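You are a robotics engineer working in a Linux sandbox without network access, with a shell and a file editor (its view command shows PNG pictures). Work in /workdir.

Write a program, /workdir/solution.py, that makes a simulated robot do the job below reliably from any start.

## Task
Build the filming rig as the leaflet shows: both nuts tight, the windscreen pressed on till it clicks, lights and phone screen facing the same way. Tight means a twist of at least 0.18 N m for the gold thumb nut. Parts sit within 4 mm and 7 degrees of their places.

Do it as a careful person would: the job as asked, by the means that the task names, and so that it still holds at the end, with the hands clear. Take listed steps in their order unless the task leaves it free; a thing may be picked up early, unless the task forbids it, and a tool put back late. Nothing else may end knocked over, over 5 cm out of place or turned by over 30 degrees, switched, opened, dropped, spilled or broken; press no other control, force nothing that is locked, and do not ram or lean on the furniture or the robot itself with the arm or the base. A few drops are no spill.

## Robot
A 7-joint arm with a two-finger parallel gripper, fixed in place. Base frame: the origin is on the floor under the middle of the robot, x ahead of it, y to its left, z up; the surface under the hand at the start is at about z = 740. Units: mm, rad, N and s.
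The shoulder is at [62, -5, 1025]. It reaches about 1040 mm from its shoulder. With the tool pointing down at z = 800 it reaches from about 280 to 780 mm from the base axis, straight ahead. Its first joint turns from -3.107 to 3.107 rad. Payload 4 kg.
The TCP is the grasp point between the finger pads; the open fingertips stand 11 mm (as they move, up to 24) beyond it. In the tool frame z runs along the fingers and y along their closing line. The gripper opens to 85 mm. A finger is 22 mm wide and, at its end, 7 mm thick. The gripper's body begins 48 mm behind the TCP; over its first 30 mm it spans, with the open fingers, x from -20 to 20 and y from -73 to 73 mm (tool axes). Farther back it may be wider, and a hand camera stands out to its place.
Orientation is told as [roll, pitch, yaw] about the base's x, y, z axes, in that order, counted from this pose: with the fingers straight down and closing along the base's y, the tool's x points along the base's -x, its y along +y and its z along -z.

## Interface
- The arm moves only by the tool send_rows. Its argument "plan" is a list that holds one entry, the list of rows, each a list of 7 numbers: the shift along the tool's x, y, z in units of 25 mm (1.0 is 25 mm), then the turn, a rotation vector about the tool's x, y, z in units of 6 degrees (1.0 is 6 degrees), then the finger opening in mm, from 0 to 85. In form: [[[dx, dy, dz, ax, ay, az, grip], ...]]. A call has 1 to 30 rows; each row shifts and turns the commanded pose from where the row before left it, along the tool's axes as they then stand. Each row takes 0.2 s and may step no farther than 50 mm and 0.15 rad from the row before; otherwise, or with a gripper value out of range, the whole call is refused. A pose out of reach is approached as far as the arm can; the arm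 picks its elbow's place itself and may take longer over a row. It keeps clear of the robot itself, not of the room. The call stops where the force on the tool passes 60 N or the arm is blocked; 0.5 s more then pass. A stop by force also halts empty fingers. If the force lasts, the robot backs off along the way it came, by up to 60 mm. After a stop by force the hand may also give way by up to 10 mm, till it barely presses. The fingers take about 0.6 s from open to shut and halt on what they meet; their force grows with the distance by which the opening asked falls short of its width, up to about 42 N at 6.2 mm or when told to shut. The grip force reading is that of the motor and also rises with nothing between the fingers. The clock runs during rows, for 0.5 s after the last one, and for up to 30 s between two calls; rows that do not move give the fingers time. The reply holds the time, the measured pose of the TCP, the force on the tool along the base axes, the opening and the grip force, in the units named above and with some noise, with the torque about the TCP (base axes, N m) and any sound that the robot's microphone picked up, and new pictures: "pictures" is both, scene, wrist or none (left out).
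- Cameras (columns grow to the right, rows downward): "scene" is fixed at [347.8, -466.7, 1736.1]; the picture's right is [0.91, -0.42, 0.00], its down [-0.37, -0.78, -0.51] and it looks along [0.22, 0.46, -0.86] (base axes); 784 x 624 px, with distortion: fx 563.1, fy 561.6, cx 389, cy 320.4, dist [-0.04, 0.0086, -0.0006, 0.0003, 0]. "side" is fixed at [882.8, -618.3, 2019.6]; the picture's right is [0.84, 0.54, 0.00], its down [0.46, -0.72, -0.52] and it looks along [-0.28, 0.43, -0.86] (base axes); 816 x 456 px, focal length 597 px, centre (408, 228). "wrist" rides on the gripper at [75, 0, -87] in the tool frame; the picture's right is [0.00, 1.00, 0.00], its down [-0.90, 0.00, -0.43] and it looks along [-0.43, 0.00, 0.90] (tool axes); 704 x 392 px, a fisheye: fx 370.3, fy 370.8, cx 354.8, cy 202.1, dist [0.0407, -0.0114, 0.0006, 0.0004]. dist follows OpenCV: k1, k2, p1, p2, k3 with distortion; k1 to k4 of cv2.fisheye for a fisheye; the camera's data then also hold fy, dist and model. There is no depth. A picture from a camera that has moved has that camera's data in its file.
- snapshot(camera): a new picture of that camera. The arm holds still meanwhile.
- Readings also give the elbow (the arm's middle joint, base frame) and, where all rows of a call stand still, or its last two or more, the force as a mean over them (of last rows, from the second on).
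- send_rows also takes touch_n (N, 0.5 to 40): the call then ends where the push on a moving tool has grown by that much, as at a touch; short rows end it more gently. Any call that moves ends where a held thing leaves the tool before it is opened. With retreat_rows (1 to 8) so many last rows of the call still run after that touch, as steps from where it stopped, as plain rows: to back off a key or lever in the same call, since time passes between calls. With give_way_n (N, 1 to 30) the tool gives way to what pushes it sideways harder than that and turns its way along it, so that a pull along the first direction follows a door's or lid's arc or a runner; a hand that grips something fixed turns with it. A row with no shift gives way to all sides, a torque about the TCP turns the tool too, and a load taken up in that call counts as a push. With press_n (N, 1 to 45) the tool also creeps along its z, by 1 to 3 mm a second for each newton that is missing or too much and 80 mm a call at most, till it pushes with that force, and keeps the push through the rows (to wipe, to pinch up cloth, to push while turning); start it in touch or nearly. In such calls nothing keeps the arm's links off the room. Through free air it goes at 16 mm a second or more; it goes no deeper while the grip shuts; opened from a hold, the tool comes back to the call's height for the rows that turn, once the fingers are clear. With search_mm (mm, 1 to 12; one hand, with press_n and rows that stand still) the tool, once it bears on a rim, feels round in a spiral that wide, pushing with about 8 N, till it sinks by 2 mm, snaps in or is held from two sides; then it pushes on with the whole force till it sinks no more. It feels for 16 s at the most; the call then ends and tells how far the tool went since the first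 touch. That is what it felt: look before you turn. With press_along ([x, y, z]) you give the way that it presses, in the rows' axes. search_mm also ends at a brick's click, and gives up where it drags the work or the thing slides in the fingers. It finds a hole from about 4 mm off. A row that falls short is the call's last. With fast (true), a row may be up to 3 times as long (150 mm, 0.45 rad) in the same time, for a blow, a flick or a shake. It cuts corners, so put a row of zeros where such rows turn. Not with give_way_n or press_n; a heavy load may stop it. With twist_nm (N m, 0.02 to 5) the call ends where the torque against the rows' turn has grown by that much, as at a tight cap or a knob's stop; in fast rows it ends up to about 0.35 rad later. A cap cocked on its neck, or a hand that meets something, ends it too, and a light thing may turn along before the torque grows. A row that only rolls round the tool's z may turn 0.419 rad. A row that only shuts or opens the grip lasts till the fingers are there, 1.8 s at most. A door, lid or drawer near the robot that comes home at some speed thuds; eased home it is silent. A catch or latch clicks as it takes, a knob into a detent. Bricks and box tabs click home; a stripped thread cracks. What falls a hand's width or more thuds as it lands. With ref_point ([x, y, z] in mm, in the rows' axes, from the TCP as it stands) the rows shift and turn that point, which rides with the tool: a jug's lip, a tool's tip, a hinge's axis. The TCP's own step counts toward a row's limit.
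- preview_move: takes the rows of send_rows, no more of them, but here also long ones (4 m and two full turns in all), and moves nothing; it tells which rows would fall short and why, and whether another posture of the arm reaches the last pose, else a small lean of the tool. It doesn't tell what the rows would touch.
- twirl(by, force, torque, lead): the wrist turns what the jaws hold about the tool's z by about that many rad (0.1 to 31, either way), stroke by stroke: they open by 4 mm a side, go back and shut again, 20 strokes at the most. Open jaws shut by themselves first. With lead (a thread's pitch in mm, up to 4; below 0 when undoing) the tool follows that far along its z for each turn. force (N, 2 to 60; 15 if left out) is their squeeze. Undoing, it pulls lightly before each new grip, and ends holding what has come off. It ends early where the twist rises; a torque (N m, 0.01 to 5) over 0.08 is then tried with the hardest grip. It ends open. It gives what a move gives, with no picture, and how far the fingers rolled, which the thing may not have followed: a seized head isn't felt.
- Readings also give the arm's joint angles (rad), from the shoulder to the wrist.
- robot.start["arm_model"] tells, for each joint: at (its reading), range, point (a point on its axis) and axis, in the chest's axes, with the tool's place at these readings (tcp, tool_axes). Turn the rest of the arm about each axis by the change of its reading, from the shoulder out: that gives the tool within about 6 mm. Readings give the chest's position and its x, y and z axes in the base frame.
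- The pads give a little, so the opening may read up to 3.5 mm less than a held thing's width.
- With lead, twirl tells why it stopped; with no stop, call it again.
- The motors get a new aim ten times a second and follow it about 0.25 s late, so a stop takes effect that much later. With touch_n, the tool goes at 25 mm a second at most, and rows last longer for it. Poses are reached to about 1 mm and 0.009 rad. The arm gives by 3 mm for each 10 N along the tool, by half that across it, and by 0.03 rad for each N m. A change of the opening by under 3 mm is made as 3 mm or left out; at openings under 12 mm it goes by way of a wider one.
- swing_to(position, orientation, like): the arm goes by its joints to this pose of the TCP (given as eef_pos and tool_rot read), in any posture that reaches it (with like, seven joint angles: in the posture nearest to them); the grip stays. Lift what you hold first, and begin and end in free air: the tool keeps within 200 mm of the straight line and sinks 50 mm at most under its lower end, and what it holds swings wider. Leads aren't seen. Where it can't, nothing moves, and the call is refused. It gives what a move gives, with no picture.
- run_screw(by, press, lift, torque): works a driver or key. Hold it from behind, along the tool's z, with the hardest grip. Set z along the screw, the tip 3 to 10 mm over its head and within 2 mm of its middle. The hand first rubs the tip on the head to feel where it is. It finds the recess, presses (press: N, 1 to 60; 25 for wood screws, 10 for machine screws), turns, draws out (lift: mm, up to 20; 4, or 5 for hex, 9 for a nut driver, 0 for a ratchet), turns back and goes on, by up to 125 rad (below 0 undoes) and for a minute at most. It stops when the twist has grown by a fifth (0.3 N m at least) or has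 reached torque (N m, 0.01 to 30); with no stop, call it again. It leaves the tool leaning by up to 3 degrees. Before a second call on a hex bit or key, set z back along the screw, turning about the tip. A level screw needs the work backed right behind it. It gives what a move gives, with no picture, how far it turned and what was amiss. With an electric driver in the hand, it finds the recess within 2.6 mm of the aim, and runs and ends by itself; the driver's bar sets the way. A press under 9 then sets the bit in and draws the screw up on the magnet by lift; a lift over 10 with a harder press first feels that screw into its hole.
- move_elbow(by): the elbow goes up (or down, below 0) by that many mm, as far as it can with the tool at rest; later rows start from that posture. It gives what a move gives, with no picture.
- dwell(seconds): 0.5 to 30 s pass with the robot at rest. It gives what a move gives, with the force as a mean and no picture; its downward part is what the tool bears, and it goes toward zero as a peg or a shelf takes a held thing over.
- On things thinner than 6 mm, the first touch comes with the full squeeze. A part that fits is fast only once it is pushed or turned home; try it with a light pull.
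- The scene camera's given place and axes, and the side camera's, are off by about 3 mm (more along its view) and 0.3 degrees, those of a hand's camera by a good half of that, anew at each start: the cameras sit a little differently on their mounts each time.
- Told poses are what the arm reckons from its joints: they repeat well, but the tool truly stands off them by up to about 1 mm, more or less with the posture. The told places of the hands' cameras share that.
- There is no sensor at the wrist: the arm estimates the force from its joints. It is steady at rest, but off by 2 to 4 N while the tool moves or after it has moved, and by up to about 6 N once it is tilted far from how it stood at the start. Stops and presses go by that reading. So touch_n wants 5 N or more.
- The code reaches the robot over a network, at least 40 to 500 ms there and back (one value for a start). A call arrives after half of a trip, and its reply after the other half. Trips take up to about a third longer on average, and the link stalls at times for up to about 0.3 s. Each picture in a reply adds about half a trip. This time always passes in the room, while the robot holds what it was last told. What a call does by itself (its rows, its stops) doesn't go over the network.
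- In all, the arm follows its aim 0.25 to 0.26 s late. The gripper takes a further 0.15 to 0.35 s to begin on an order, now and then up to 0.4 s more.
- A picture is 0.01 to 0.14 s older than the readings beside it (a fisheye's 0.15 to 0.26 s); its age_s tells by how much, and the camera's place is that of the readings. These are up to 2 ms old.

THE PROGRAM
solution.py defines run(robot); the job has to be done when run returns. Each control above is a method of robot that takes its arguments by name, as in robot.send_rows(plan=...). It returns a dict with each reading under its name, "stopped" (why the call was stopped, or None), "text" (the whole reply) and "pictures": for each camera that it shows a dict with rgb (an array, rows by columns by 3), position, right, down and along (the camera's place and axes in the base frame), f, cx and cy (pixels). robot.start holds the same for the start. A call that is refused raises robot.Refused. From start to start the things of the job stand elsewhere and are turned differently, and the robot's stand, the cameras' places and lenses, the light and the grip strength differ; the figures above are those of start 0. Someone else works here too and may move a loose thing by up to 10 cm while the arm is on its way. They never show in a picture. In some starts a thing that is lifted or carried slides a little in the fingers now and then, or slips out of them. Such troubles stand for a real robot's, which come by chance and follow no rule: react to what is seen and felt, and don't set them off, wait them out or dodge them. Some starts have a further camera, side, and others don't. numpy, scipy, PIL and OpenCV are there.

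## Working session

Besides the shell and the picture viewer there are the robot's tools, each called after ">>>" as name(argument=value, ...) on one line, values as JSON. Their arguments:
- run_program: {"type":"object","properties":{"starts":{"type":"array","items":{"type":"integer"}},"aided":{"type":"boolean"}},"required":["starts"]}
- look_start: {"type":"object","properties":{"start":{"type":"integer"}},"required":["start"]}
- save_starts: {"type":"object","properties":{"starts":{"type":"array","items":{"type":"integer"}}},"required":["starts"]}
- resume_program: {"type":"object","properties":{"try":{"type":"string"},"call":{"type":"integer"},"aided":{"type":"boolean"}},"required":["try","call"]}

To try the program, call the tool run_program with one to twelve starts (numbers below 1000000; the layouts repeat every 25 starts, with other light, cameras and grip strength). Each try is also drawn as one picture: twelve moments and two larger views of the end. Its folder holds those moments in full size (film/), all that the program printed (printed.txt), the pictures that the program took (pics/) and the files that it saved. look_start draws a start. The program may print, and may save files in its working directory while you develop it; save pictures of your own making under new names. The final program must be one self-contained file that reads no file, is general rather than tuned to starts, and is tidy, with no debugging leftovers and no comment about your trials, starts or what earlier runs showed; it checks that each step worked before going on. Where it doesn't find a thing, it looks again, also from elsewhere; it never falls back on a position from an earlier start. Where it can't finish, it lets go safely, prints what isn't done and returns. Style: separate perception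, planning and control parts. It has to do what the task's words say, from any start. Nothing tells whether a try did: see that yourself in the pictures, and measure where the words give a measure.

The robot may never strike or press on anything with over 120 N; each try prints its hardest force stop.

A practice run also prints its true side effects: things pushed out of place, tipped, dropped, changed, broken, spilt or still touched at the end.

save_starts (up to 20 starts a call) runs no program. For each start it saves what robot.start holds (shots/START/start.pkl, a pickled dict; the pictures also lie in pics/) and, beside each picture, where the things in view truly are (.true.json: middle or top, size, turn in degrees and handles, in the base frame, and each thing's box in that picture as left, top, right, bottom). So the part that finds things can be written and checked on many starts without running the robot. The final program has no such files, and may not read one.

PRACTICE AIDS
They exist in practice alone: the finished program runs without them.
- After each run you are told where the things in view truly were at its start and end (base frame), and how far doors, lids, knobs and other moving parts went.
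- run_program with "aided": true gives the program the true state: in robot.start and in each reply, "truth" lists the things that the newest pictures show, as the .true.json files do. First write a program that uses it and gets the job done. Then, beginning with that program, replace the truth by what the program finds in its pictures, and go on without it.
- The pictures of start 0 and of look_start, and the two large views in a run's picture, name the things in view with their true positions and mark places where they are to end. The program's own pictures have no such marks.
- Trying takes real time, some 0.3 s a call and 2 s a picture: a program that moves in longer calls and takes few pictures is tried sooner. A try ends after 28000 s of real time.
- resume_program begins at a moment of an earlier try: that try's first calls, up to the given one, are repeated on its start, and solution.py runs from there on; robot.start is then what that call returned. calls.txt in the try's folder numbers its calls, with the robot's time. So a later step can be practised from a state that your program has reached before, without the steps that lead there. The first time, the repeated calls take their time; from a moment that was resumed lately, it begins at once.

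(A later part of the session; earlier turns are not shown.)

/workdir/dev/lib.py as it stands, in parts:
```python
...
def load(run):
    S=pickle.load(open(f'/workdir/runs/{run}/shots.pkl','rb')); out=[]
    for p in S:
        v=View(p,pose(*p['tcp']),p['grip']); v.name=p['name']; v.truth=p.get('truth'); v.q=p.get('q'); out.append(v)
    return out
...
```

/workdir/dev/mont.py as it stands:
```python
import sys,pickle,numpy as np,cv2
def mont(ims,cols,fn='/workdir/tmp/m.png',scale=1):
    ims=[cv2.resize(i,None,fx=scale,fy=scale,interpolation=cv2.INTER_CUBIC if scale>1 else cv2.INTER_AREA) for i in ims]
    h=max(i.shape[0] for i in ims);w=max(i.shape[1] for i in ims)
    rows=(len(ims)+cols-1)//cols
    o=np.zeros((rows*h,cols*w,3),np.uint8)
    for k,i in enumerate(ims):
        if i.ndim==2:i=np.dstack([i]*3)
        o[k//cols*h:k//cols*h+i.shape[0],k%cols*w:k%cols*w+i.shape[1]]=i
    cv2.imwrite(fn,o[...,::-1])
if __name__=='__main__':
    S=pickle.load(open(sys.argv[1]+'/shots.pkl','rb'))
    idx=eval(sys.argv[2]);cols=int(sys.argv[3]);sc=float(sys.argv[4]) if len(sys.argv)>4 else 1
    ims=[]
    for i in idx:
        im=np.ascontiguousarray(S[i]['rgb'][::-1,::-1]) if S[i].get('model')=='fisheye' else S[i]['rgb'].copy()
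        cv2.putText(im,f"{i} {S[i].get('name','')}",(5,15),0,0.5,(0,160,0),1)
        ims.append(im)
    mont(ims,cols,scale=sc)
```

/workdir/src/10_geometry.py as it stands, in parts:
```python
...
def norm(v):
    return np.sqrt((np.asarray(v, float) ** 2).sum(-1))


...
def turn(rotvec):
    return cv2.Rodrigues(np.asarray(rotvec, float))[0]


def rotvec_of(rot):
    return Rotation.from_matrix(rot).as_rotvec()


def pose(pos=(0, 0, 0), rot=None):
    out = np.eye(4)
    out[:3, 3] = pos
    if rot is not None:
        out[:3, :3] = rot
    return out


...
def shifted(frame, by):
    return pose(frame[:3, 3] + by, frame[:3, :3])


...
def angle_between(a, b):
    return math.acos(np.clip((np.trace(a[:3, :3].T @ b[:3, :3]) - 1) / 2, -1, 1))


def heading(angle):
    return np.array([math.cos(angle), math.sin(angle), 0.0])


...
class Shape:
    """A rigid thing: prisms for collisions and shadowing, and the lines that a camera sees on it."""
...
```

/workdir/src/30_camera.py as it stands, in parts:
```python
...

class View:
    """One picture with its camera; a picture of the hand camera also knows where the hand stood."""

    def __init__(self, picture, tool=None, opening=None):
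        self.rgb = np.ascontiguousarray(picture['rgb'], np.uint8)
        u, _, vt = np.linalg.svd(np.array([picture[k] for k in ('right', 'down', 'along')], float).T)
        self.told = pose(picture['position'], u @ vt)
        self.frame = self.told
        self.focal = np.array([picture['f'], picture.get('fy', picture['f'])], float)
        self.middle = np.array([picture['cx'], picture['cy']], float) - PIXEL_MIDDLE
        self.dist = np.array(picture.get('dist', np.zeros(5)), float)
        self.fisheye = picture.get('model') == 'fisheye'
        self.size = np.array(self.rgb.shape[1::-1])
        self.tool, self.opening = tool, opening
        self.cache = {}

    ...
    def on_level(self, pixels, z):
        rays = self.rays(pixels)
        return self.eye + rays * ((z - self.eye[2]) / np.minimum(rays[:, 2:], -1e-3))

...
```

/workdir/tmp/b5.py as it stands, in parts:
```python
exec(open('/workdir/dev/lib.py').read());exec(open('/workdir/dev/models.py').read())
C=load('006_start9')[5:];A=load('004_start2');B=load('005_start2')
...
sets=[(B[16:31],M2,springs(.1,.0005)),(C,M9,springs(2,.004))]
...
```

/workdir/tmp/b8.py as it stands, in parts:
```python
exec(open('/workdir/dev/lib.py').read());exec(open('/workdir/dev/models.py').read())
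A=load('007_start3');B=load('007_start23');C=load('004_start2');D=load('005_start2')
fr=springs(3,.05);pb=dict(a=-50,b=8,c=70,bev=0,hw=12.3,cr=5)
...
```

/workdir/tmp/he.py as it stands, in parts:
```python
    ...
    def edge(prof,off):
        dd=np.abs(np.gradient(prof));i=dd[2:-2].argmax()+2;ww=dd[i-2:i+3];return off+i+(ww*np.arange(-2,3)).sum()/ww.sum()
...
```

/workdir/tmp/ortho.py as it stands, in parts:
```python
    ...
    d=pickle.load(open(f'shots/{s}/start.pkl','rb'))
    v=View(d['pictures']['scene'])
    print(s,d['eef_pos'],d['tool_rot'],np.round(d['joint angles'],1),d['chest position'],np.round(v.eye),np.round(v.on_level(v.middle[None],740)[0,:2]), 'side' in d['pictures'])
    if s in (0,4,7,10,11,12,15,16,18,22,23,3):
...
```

View /workdir/tmp/m.png

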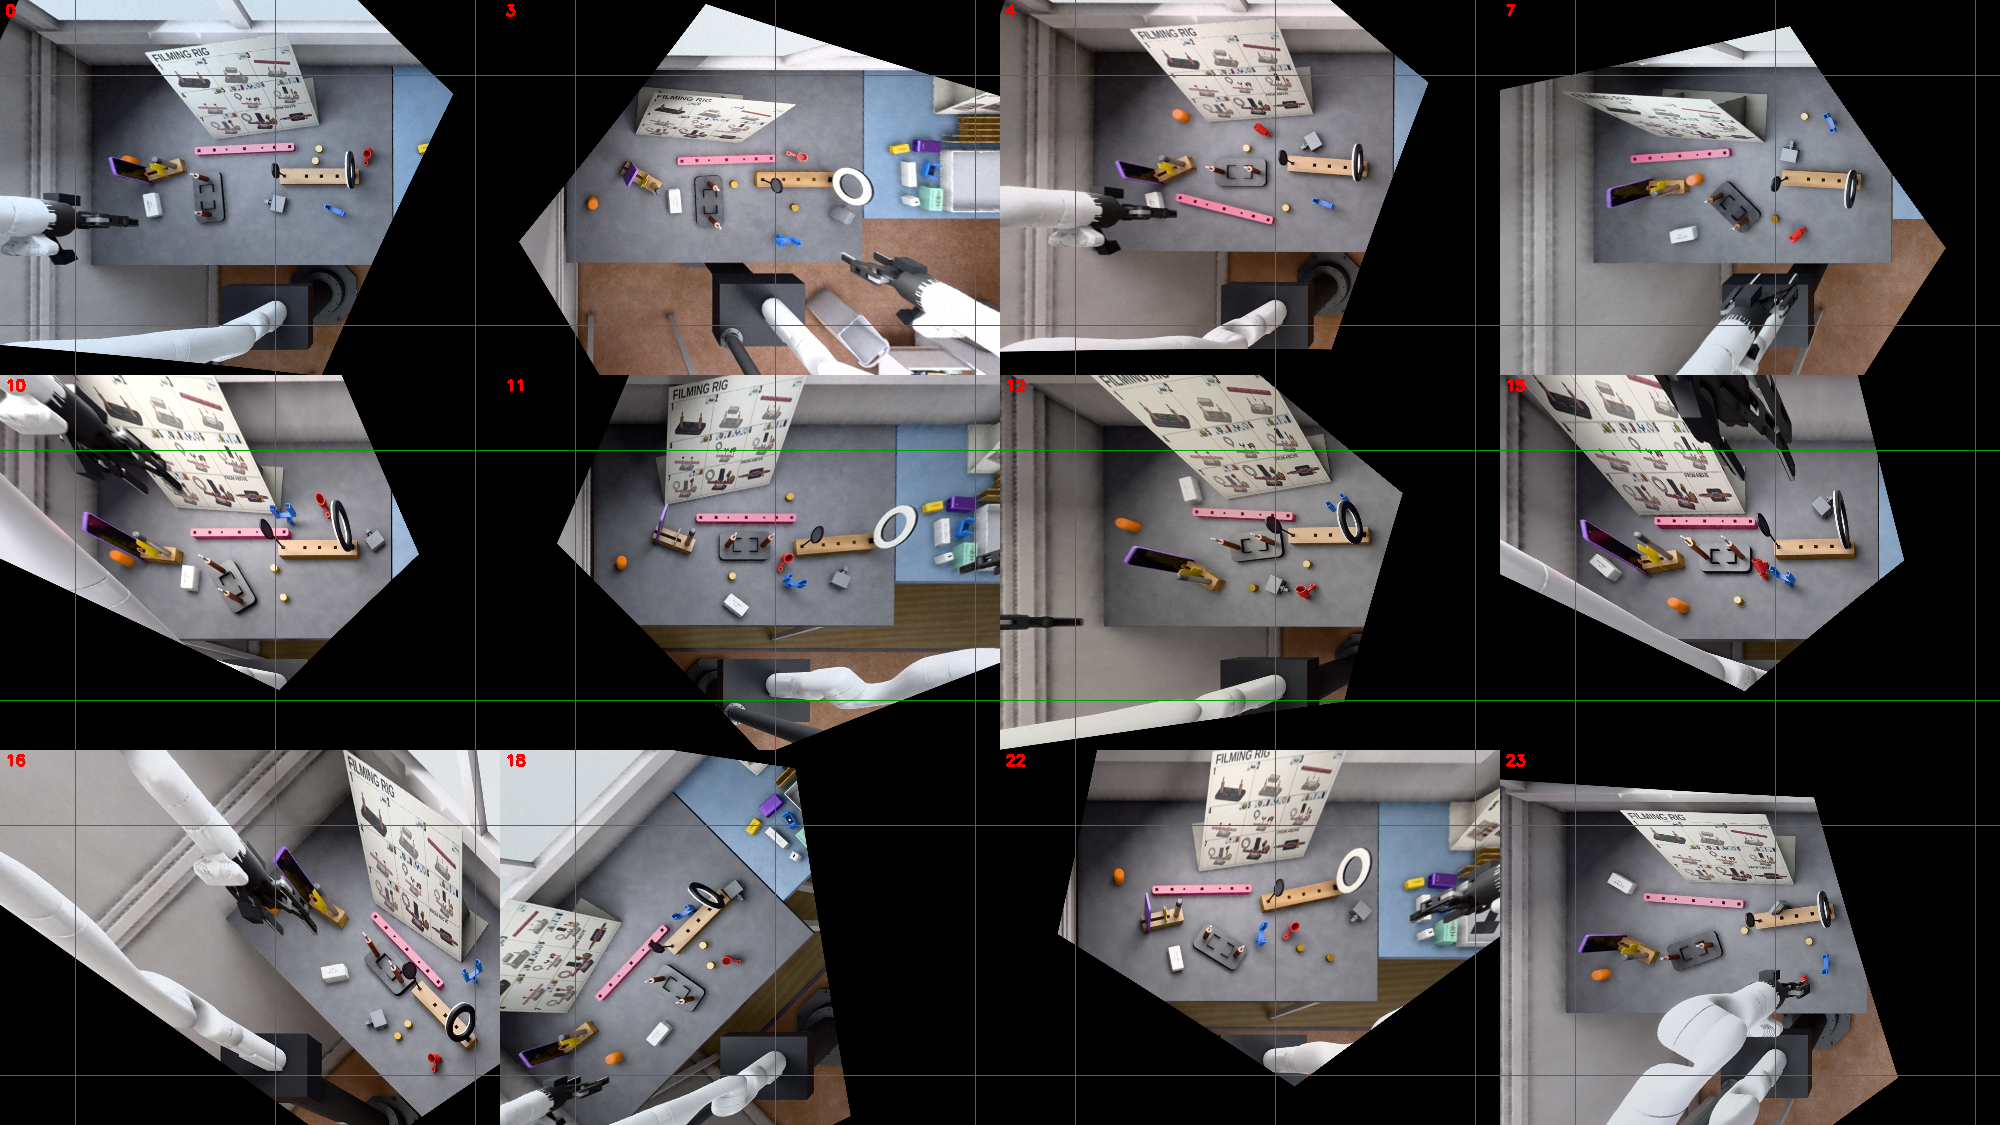

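```bash
cd /workdir
cat > src/50_kinematics.py <<'E'

# =====================================================================================
# Planning: the arm's postures
# =====================================================================================

UPPER_ARM, FOREARM, WRIST_TO_TCP = 420.8, 314.3, 309.5
JOINT_LOW = np.array([-2.95, -2.1, -2.95, 0.33, -2.9, -1.97, -2.85])
JOINT_HIGH = np.array([2.95, 2.1, 2.95, 2.47, 2.9, 1.97, 2.85])
FINGERS_DOWN = np.diag([-1.0, 1.0, -1.0])


def tool_of(joints):
    """Where the tool stands at these joint angles."""
    q = joints
    upper = turn(q[0] * Z) @ turn(q[1] * Y)
    fore = upper @ turn(-q[2] * Z) @ turn(q[3] * Y)
    hand = fore @ turn(-q[4] * Z) @ turn(q[5] * Y) @ turn((math.pi - q[6]) * Z)
    return pose(SHOULDER + UPPER_ARM * upper[:, 2] + FOREARM * fore[:, 2] + WRIST_TO_TCP * hand[:, 2], hand)


def postures(tool):
    """The joint angles, with the elbow up, that give this tool pose: none, one or two sets."""
    x, y, z = tool[:3, 3] - WRIST_TO_TCP * tool[:3, 2] - SHOULDER
    bend = (x * x + y * y + z * z - UPPER_ARM ** 2 - FOREARM ** 2) / (2 * UPPER_ARM * FOREARM)
    if not math.cos(JOINT_HIGH[3]) < bend < math.cos(JOINT_LOW[3]) or math.hypot(x, y) < 130:
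        return []
    q1, q4 = math.atan2(y, x), math.acos(bend)
    q2 = math.atan2(math.hypot(x, y), z) - math.atan2(FOREARM * math.sin(q4), UPPER_ARM + FOREARM * bend)
    m = turn(-(q2 + q4) * Y) @ turn(-q1 * Z) @ tool[:3, :3]
    found = []
    for s in (1, -1):
        q = np.array([q1, q2, 0, q4, -math.atan2(s * m[1, 2], s * m[0, 2]), s * math.acos(min(m[2, 2], 1)),
                      math.atan2(s * m[2, 1], s * m[2, 0])])
        if ((q > JOINT_LOW) & (q < JOINT_HIGH)).all():
            found.append(q)
    return found


def strain_of(joints):
    """Grows as the joints near the ends of their ranges."""
    slack = np.minimum(joints - JOINT_LOW, JOINT_HIGH - joints) / np.array([1, 1, 1, 0.4, 1.2, 0.3, 1.2])
    return float((np.maximum(1 - slack, 0) ** 2).sum() + 0.5 * max(0, 1 - abs(joints[5]) / 0.3))


def posture_chain(tools):
    """Postures that lead through these tool poses without a flip of the wrist, or None."""
    options = []
    for tool in tools:
        options.append(postures(tool))
        if not options[-1]:
            return None
    chains = []
    for first in options[0]:
        chain = [first]
        for choice in options[1:]:
            chain.append(min(choice, key=lambda q: np.abs(q - chain[-1]).max()))
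        if len(chain) == 1 or np.abs(np.diff(chain, axis=0)).max() < 1.3:
            chains.append(chain)
    return min(chains, key=lambda c: max(map(strain_of, c)), default=None)


def blend(a, b, share):
    """The pose that lies this share of the way from a to b."""
    rotvec = rotvec_of(b[:3, :3] @ a[:3, :3].T)
    return pose(a[:3, 3] + share * (b[:3, 3] - a[:3, 3]), turn(share * rotvec) @ a[:3, :3])


def camera_stand(eye, bearing, lean):
    """The tool pose that puts the hand camera at the eye, leaning from straight down toward the bearing."""
    along = heading(bearing) * math.sin(lean) - Z * math.cos(lean)
    right = heading(bearing + math.pi / 2)
    return pose(eye, np.array([right, np.cross(along, right), along]).T) @ inv(CAMERA_MOUNT)
E
cat > src/20_parts.py <<'E'

# =====================================================================================
# What is known beforehand: the hand, the parts and the leaflet's plan
# =====================================================================================

TABLE_Z = 740.0
SHOULDER = np.array([60.0, 0.0, 1025.0])
CAMERA_MOUNT = pose((75, 0, -87), turn(-0.4428 * Y) @ turn(math.pi / 2 * Z))
WIDEST = 85.0
PIXEL_MIDDLE = 0.5


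def tip_reach(opening):
    """How far the fingertips stand beyond the TCP."""
    return math.sqrt(54.02 ** 2 - (opening / 2 - 6.82) ** 2) - 29.46


def finger_shape(opening):
    shape, tip, inner = Shape(3), tip_reach(opening), opening / 2
    for side in (1, -1):
        shape.box(22, (side * inner, side * (inner + 7)), (tip - 37.3, tip))
        shape.box(16, (side * (inner + 7), side * (inner + 14)), (tip - 45, tip - 8), weight=0)
        shape.box(40, (side * (inner + 2), side * (inner + 34)), (tip - 90, tip - 38), weight=0)
    return shape
E
cat tmp/b5.py; python3 - <<'E'
exec(open('/workdir/dev/lib.py').read())
V=load('007_start3')
for v in V[:4]:
    print(np.array(v.q), postures(v.tool), tool_of(v.q)[:3,3]-v.tool[:3,3])
for v in V[:8]:
    M=inv(v.tool)@v.told; print(M[:3,3], rotvec_of(CAMERA_MOUNT[:3,:3].T@M[:3,:3])*1000, v.told[:3,3]-(v.tool@CAMERA_MOUNT)[:3,3])
S=pickle.load(open('/workdir/runs/007_start3/shots.pkl','rb'));print([repr(x) for x in S[0]['right']],S[0]['position'])
for s in range(0,25,2):
    d=pickle.load(open(f'/workdir/shots/{s}/start.pkl','rb')); v=View(d['pictures']['wrist'])
    T=pose(d['eef_pos'],Rotation.from_euler('xyz',d['tool_rot']).as_matrix()@FINGERS_DOWN);M=inv(T)@v.told; print(s,M[:3,3], rotvec_of(CAMERA_MOUNT[:3,:3].T@M[:3,:3])*1000,v.size,v.focal)
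for r,z,l in [(400,1170,18),(380,1170,10),(560,1215,12),(620,1215,5)]:
    T=camera_stand(SHOULDER*[1,1,0]+[r,0,z],0,l*DEG);print(T[:3,3],postures(T))
E
```

```text
exec(open('/workdir/dev/lib.py').read());exec(open('/workdir/dev/models.py').read())
C=load('006_start9')[5:];A=load('004_start2');B=load('005_start2')
def tw(T): return np.r_[T[:3,3],rotvec_of(T[:3,:3])*1000]
print('cam noise',np.std([tw(inv(C[0].told)@v.told) for v in C],0),'tool noise',np.std([tw(inv(C[0].tool)@v.tool) for v in C],0))
def mean_mount(V):
    M=[inv(v.tool)@v.told for v in V]; d=np.array([tw(inv(M[0])@m) for m in M]);print('mount sd',d.std(0));d=d.mean(0);return M[0]@pose(d[:3],turn(d[3:]/1000))
M2=mean_mount(B);M9=mean_mount(C)
he=np.array([1.24,-0.31,2.41,-.09*DEG,.07*DEG,.02*DEG]);M2=M2@pose(he[:3],turn(he[3:]));print(M2[:3,3])
def pads(w,t0=-32.1,L=57.15,c=5,e=0,sil=1,th=7.5,ln=37.5,hw=11,x0=0,y0=0,tl=0):
    s=Shape(2.5);t=t0+math.sqrt(L*L-(w/2-c)**2)-(L-57.15)
    for k in (1,-1):
        s.box((x0-hw,x0+hw),(y0+k*(w/2+e+sil),y0+k*(w/2+e+th)),(t-ln,t)).box((x0-hw,x0+hw),(y0+k*(w/2+e),y0+k*(w/2+e+sil)),(t-ln,t),weight=.3)
        s.box(15,(k*(w/2+7.6),k*(w/2+14)),(t-45,t-7),weight=0).box(39,(k*(w/2+2),k*(w/2+34)),(t-90,t-38),weight=0)
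    return s
P=dict(t0=-32.1,L=57.15,c=5,e=0,sil=1,th=7.5,ln=37.5,hw=11,x0=0,y0=0);keys=['t0','L','c','e','sil','th','ln','hw','x0','y0']
sets=[(B[16:31],M2,springs(.1,.0005)),(C,M9,springs(2,.004))]
mounts=[M2,M9];d=[np.zeros(6),np.zeros(6)]
for reach in (8,6,5,4,3,2,2,2,2):
    n=12+len(keys);K=np.eye(n)*.3;st=np.zeros(n);Cc=[];G=[];W=[]
    for si,(V,M,S) in enumerate(sets):
        K[6*si:6*si+6,6*si:6*si+6]=S;st[6*si:6*si+6]=d[si]
        for v in V:
            v.frame=M@pose(d[si][:3],turn(d[si][3:]));sh=pads(v.opening,**P);m=match_edges(v,sh,np.eye(4),reach,own_hand=True);v.sh=sh
            c=np.zeros((len(m.gap),n));cc=-twist_columns(m,v.eye);Rc=v.frame[:3,:3];c[:,6*si:6*si+6]=np.hstack([cc[:,:3]@Rc,cc[:,3:]@Rc])
            p0=sh.all_contours(v.eye)[0]
            for j,k in enumerate(keys):
                p1=pads(v.opening,**{**P,k:P[k]+1e-4}).all_contours(v.eye)[0]
                if len(p1)==len(p0) and reach<6:c[:,12+j]=((p1-p0)[m.number]/1e-4*m.slope).sum(1)
            Cc.append(c);G.append(m.gap);W.append(m.weight*m.trust);v.sc=(m.weight*m.trust*np.exp(-.5*(m.gap/.8)**2)).sum()/m.weight.sum()
    step,N=robust_step(np.vstack(Cc),np.concatenate(G),np.concatenate(W),.4*reach,K,st)
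    d[0]+=step[:6];d[1]+=step[6:12]
    for j,k in enumerate(keys):P[k]+=step[12+j]
print({k:round(float(v),2) for k,v in P.items()},d[0]*[1,1,1,57,57,57],d[1]*[1,1,1,57,57,57],C[0].eye,np.array([v.sc for v in C]))
for v in C+B[16:31:2]:
    v.tool=None;f=fit_pose(v.sh,np.eye(4),[v],springs(3,1e-5),(3,2,2));print(v.opening,f.frame[:3,3],end='; ')
mont([overlay(v,[(v.sh,np.eye(4))],size=800) for v in (C[0],B[22],C[4],C[6])],2)
[-0.56  0.88 -0.01  1.23  0.01  1.36  0.11] [array([-0.56,  0.88,  0.  ,  1.23,  0.  ,  1.36,  0.11])] [ 0.08 -0.92  0.27]
[-0.66  0.79  0.01  1.42 -0.16  1.15 -0.49] [array([-0.66,  0.79,  0.  ,  1.42, -0.16,  1.15, -0.49])] [-0.48 -0.41 -0.11]
[-0.46  0.73 -0.03  1.5   0.19  1.05  0.67] [array([-0.44,  0.73,  0.  ,  1.5 ,  0.17,  1.05,  0.68])] [ 0.73 -1.67  0.37]
[-0.7   0.67 -0.04  1.66 -0.19  0.86 -1.23] [array([-0.68,  0.67,  0.  ,  1.66, -0.22,  0.86, -1.2 ])] [-0.28 -0.72 -0.24]
[ 74.41   0.61 -87.61] [-1.89 -0.81 -0.03] [-0.6  -0.41  0.75]
[ 75.2    0.83 -87.79] [-3.03 -1.86 -0.42] [-0.65 -0.65  0.71]
[ 74.01   0.41 -87.64] [-0.36 -1.04 -1.45] [-0.66 -0.66  0.83]
[ 75.79   0.34 -87.69] [-2.    0.61  1.  ] [-0.7  -0.65  0.54]
[ 74.46  -0.29 -87.47] [-0.99 -1.59 -0.67] [-0.46 -0.28  0.55]
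[ 74.86   0.82 -87.76] [-2.58 -1.56  0.81] [-0.66 -0.59  0.69]
[ 75.38   0.63 -88.15] [-2.66 -0.09  0.67] [-0.6  -0.6   1.07]
[ 74.58  -0.79 -87.59] [-1.93  0.11 -0.84] [-0.78 -0.36  0.65]
['np.float64(-0.436)', 'np.float64(-0.8993)', 'np.float64(-0.0337)'] [ 566.3 -307.9  895.9]
0 [ 74.78  -0.5  -87.75] [-2.01 -0.43 -2.78] [704 392] [370.3 370.8]
2 [ 75.4    0.65 -87.4 ] [-0.77 -0.73 -0.54] [704 392] [370.3 370.8]
4 [ 74.4   -0.02 -87.8 ] [-0.59 -0.09  0.85] [704 392] [370.3 370.8]
6 [ 75.8   -0.25 -87.6 ] [-3.    0.95  0.42] [704 392] [370.3 370.8]
8 [ 74.4   -0.47 -87.7 ] [-2.6   0.05 -0.08] [704 392] [370.3 370.8]
10 [ 74.7    0.65 -87.5 ] [-1.57  1.05  0.39] [704 392] [370.3 370.8]
12 [ 74.5   0.6 -87.3] [-2.65 -0.91  1.85] [704 392] [370.3 370.8]
14 [ 75.8   0.3 -87.7] [-0.77  0.43  0.68] [704 392] [370.3 370.8]
16 [ 75.3   0.6 -87.9] [-0.45 -0.12  1.44] [704 392] [370.3 370.8]
18 [ 75.52  -0.92 -87.75] [-1.27  0.41 -0.93] [704 392] [370.3 370.8]
20 [ 74.47  -0.55 -87.75] [-2.72  0.24  0.26] [704 392] [370.3 370.8]
22 [ 74.5   0.6 -87.8] [-1.66 -0.08  1.04] [704 392] [370.3 370.8]
24 [ 74.6   -0.05 -87.5 ] [-3.32  0.87 -0.91] [704 392] [370.3 370.8]
[ 523.22   -0.   1074.1 ] []
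[ 489.26   -0.   1066.23] []
[ 672.85   -0.   1113.01] []
[ 720.03   -0.   1107.33] []
```

```bash
cd /workdir; sed -i 's/right = heading(bearing + math.pi \/ 2)/right = heading(bearing - math.pi \/ 2)/' src/50_kinematics.py; sed -i 's/-0.4428 \* Y/-0.4446 * Y/' src/20_parts.py
python3 - <<'E'
exec(open('/workdir/dev/lib.py').read())
for r,z,l in [(400,1170,18),(440,1170,14),(480,1170,10),(560,1215,12),(620,1215,5),(700,1215,-5),(760,1215,-10)]:
    T=camera_stand(SHOULDER*[1,1,0]+[r,0,z],0,l*DEG);print(r,l,T[:3,3],postures(T))
E
sed -n 1,12p dev/e5.py
```

```text
400 18 [ 465.43    0.   1055.26] [array([ 0.  , -0.19,  0.  ,  2.29,  0.  ,  0.28,  0.  ])]
440 14 [ 497.41    0.   1055.16] [array([ 0.  , -0.08,  0.  ,  2.15,  0.  ,  0.38,  0.  ])]
480 10 [ 529.41    0.   1055.62] [array([0.  , 0.02, 0.  , 2.01, 0.  , 0.5 , 0.  ])]
560 12 [ 613.41    0.   1100.32] [array([0.  , 0.16, 0.  , 1.72, 0.  , 0.61, 0.  ])]
620 5 [ 659.48    0.   1101.98] [array([0.  , 0.32, 0.  , 1.43, 0.  , 0.86, 0.  ])]
700 -5 [ 720.17    0.   1107.26] [array([0.  , 0.6 , 0.  , 0.89, 0.  , 1.3 , 0.  ])]
760 -10 [ 770.93    0.   1111.14] []
def run(robot):
    a = Arm(robot)
    robot.dwell(seconds=2)
    T = {}
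    for t in robot.snapshot(camera='scene')['truth'] + robot.start['truth']: T.setdefault(t['name'], t)
    C = lambda n: np.array(T[n]['centre'])
    y = T['grey fill light']['yaw']; print(T['grey fill light'])
    yc = T['blue phone cradle']['yaw']
    d = 200 if T['grey fill light']['tilt'] < 40 else 165
    for name, c, d, views in [
        ('fill', C('grey fill light'), d, [(y + k, e) for k, e in ((90, 45), (45, 50), (135, 50), (0, 55), (180, 55), (270, 70), (90, 80))]),
        ('cradle', C('blue phone cradle') + [0, 0, 20], 150, [(yc + k, e) for k, e in ((0, 55), (180, 55), (90, 85), (270, 85))] if d < 200 else []),
```

```bash
cd /workdir; cat > src/70_arm.py <<'E'

# =====================================================================================
# Control: moving the arm and the fingers
# =====================================================================================

ROW_SECONDS, ROW_SHIFT, ROW_TURN, MOST_ROWS = 0.2, 25.0, 6 * DEG, 30


class Arm:
    """Sends moves to the robot and keeps its latest readings."""

    def __init__(self, robot):
        self.robot = robot
        self.bias = np.zeros(3)
        self.note(robot.start)
        self.asked = WIDEST

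    def note(self, reply):
        """Takes over a reply's readings; tool poses are kept in line with the hand camera's told place."""
        self.reply = reply
        self.joints = np.array(reply['joint angles'], float)
        self.opening = float(reply['grip_width'])
        self.force = np.array(reply.get('mean force', reply['ft_force']), float)
        picture = (reply.get('pictures') or {}).get('wrist')
        if picture:
            self.tool = camera_frame(picture) @ inv(CAMERA_MOUNT)
            self.bias += (self.tool[:3, 3] - reply['eef_pos'] - self.bias) * (0.25 if self.bias.any() else 1)
        else:
            rot = Rotation.from_euler('xyz', reply['tool_rot']).as_matrix() @ FINGERS_DOWN
            self.tool = pose(self.bias + reply['eef_pos'], rot)
        return not reply['stopped']

    def rows_through(self, goals, speed):
        rows, here = [], self.tool
        for goal in goals:
            origin = here
            length = max(norm(goal[:3, 3] - here[:3, 3]), 340 * angle_between(here, goal))
            count = max(1, math.ceil(1.5 * length / (speed * ROW_SECONDS)))
            for share in np.arange(1, count + 1) / count:
                there = blend(origin, goal, share * share * (3 - 2 * share))
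                step, here = inv(here) @ there, there
                rows.append([*(step[:3, 3] / ROW_SHIFT), *(rotvec_of(step[:3, :3]) / ROW_TURN), self.asked])
        return rows

    def still_rows(self, count):
        return [[0, 0, 0, 0, 0, 0, self.asked]] * count

    def send(self, rows, **options):
        """Runs the rows; tells whether they ran to their end."""
        rows = np.array(rows, float).tolist()
        return all(self.note(self.robot.send_rows(plan=[rows[i:i + MOST_ROWS]], **options))
                   for i in range(0, len(rows), MOST_ROWS))

    def move(self, *goals, speed=235, settle=0, **options):
        return self.send(self.rows_through(goals, speed) + self.still_rows(settle), **options)

    def move_by(self, shift, **options):
        return self.move(shifted(self.tool, shift), **options)

    def swing(self, joints):
        tool = tool_of(joints)
        angles = Rotation.from_matrix(tool[:3, :3] @ FINGERS_DOWN).as_euler('xyz')
        try:
            return self.note(self.robot.swing_to(position=(tool[:3, 3] - self.bias).tolist(),
                                                 orientation=angles.tolist(), like=joints.tolist()))
        except self.robot.Refused:
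            return False

    def grip(self, opening):
        self.asked = float(np.clip(opening, 0, WIDEST))
        self.send(self.still_rows(3))
        return self.opening

    def picture(self):
        """A picture of the hand camera, taken once the arm has come to rest."""
        self.send(self.still_rows(2), pictures='wrist')
        return self.reply['pictures']['wrist']
E
python3 - <<'E'
import re
p='/workdir/src/30_camera.py';s=open(p).read()
s=s.replace('''class View:
''','''def camera_frame(picture):
    u, _, vt = np.linalg.svd(np.array([picture[k] for k in ('right', 'down', 'along')], float).T)
    return pose(picture['position'], u @ vt)


class View:
''').replace('''        u, _, vt = np.linalg.svd(np.array([picture[k] for k in ('right', 'down', 'along')], float).T)
        self.told = pose(picture['position'], u @ vt)
''','''        self.told = camera_frame(picture)
''')
open(p,'w').write('\n'+s)
E
cat > dev/build.sh <<'E'
#!/bin/bash
# usage: build.sh [dev files...]
cd /workdir; cat src/*.py "$@" > solution.py; python3 -m py_compile solution.py && wc -l solution.py
E
chmod +x dev/build.sh
cat > dev/e7.py <<'E'
import pickle
def run(robot):
    a = Arm(robot); S = []; truth = {}
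    def keep(p, name, r):
        S.append(dict(p, name=name, tcp=(a.tool[:3, 3].copy(), a.tool[:3, :3].copy()), grip=a.opening, truth=r.get('truth'), q=a.joints, eef=r['eef_pos'], rot=r['tool_rot']))
    for k, p in robot.start['pictures'].items(): keep(p, k, robot.start)
    v = View(robot.start['pictures']['scene']); c = v.on_level(v.middle[None], TABLE_Z)[0] - SHOULDER
    az = math.atan2(c[1], c[0])
    for r, z, lean, da, w in [(440, 1170, 14, -56, 85), (440, 1170, 14, -28, 60), (440, 1170, 14, 0, 30), (440, 1170, 14, 28, 70), (440, 1170, 14, 56, 85),
                              (630, 1220, 0, 33, 85), (630, 1220, 0, 0, 85), (630, 1220, 0, -33, 85)]:
        b = az + da * DEG
        q = posture_chain([camera_stand(SHOULDER * (1, 1, 0) + r * heading(b) + z * Z, b, lean * DEG)])[0]
        q0 = a.joints
        if not a.swing(q):
            print('hops', q0, q)
            for s in (.33, .66, 1): print(a.swing(q0 + s * (q - q0)))
        if w != a.asked: a.grip(w)
        keep(a.picture(), 'survey', a.reply)
    for k in robot.start['pictures']:
        if k != 'wrist':
            r = robot.snapshot(camera=k); r.setdefault('eef_pos', None); r.setdefault('tool_rot', None); keep(r['pictures'][k], k, r)
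    print(a.reply['time'], r['eef_pos'])
    pickle.dump(S, open('shots.pkl', 'wb'))
E
dev/build.sh dev/e7.py
```

```text
665 solution.py
```

>>> run_program(starts=[25,28], aided=true)

```text
start 25: the program ran to its end; ended at 42 s after 22 calls; force stops 0; side effects: none; picture: runs/009_start25/film.png
truly, at the start (base frame, mm): filming rig base middle [517.0, 259.0, 786.0], turned -175.0 degrees; white battery pack middle [485.0, 477.0, 752.0], turned 11.0 degrees; pink rig bar middle [707.0, 115.0, 748.0], turned -87.0 degrees; stand ring light middle [597.0, -315.0, 827.0], turned 180.0 degrees; blue phone cradle middle [460.0, -249.0, 773.0], turned 67.0 degrees; grey fill light middle [493.0, -3.0, 751.0], turned -13.0 degrees; red microphone mount middle [675.0, -370.0, 760.0], turned -108.0 degrees; black pop shield middle [597.0, -45.0, 806.0], turned 180.0 degrees; purple phone middle [602.0, 494.0, 814.0], turned 17.0 degrees; yellow light filter middle [622.0, 427.0, 780.0], turned 17.0 degrees; silver pencil microphone middle [635.0, 383.0, 797.0], turned 17.0 degrees; gold thumb nut middle [660.0, -162.0, 747.0], turned 88.0 degrees; gold thumb nut middle [707.0, -177.0, 747.0], turned -169.0 degrees; orange windscreen middle [654.0, 560.0, 760.0], turned -175.0 degrees; slotted block middle [619.0, 435.0, 752.0], turned 107.0 degrees
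truly, at the end (base frame, mm): filming rig base middle [517.0, 259.0, 786.0], turned -175.0 degrees; white battery pack middle [485.0, 477.0, 752.0], turned 11.0 degrees; pink rig bar middle [707.0, 115.0, 748.0], turned -87.0 degrees; stand ring light middle [597.0, -315.0, 827.0], turned 180.0 degrees; blue phone cradle middle [460.0, -249.0, 773.0], turned 67.0 degrees; grey fill light middle [493.0, -3.0, 751.0], turned -13.0 degrees; red microphone mount middle [675.0, -370.0, 760.0], turned -108.0 degrees; black pop shield middle [597.0, -45.0, 806.0], turned 180.0 degrees; purple phone middle [602.0, 494.0, 814.0], turned 17.0 degrees; yellow light filter middle [622.0, 427.0, 780.0], turned 17.0 degrees; silver pencil microphone middle [635.0, 383.0, 797.0], turned 17.0 degrees; gold thumb nut middle [660.0, -162.0, 747.0], turned 88.0 degrees; gold thumb nut middle [707.0, -177.0, 747.0], turned -169.0 degrees; orange windscreen middle [654.0, 560.0, 760.0], turned -175.0 degrees; peg block middle [597.0, -180.0, 751.0], turned -90.0 degrees
41.1 None

start 28: the program ran to its end; ended at 38 s after 22 calls; force stops 0; side effects: none; picture: runs/009_start28/film.png
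truly, at the start (base frame, mm): filming rig base middle [501.0, 262.0, 786.0], turned -177.0 degrees; white battery pack middle [502.0, 403.0, 752.0], turned -175.0 degrees; pink rig bar middle [667.0, 197.0, 748.0], turned -88.0 degrees; stand ring light middle [590.0, -211.0, 827.0], turned 180.0 degrees; blue phone cradle middle [358.0, -21.0, 773.0], turned 93.0 degrees; grey fill light middle [466.0, -254.0, 771.0], turned 64.0 degrees; red microphone mount middle [685.0, -76.0, 760.0], turned 163.0 degrees; black pop shield middle [590.0, 59.0, 806.0], turned 180.0 degrees; purple phone middle [627.0, 590.0, 814.0], turned -31.0 degrees; yellow light filter middle [592.0, 529.0, 780.0], turned -31.0 degrees; silver pencil microphone middle [568.0, 490.0, 797.0], turned -31.0 degrees; gold thumb nut middle [568.0, 165.0, 747.0], turned 135.0 degrees; gold thumb nut middle [474.0, -79.0, 747.0], turned 69.0 degrees; orange windscreen middle [495.0, 729.0, 760.0], turned 140.0 degrees
truly, at the end (base frame, mm): filming rig base middle [501.0, 262.0, 786.0], turned -177.0 degrees; white battery pack middle [502.0, 403.0, 752.0], turned -175.0 degrees; pink rig bar middle [667.0, 197.0, 748.0], turned -88.0 degrees; stand ring light middle [590.0, -211.0, 827.0], turned 180.0 degrees; blue phone cradle middle [358.0, -21.0, 773.0], turned 93.0 degrees; grey fill light middle [466.0, -254.0, 771.0], turned 64.0 degrees; red microphone mount middle [685.0, -76.0, 760.0], turned 163.0 degrees; black pop shield middle [590.0, 59.0, 806.0], turned 180.0 degrees; purple phone middle [627.0, 590.0, 814.0], turned -31.0 degrees; yellow light filter middle [592.0, 529.0, 780.0], turned -31.0 degrees; silver pencil microphone middle [568.0, 490.0, 797.0], turned -31.0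 degrees; gold thumb nut middle [568.0, 165.0, 747.0], turned 135.0 degrees; gold thumb nut middle [474.0, -79.0, 747.0], turned 69.0 degrees; orange windscreen middle [495.0, 729.0, 760.0], turned 140.0 degrees; peg block middle [590.0, -76.0, 751.0], turned -90.0 degrees
37.7 None
```

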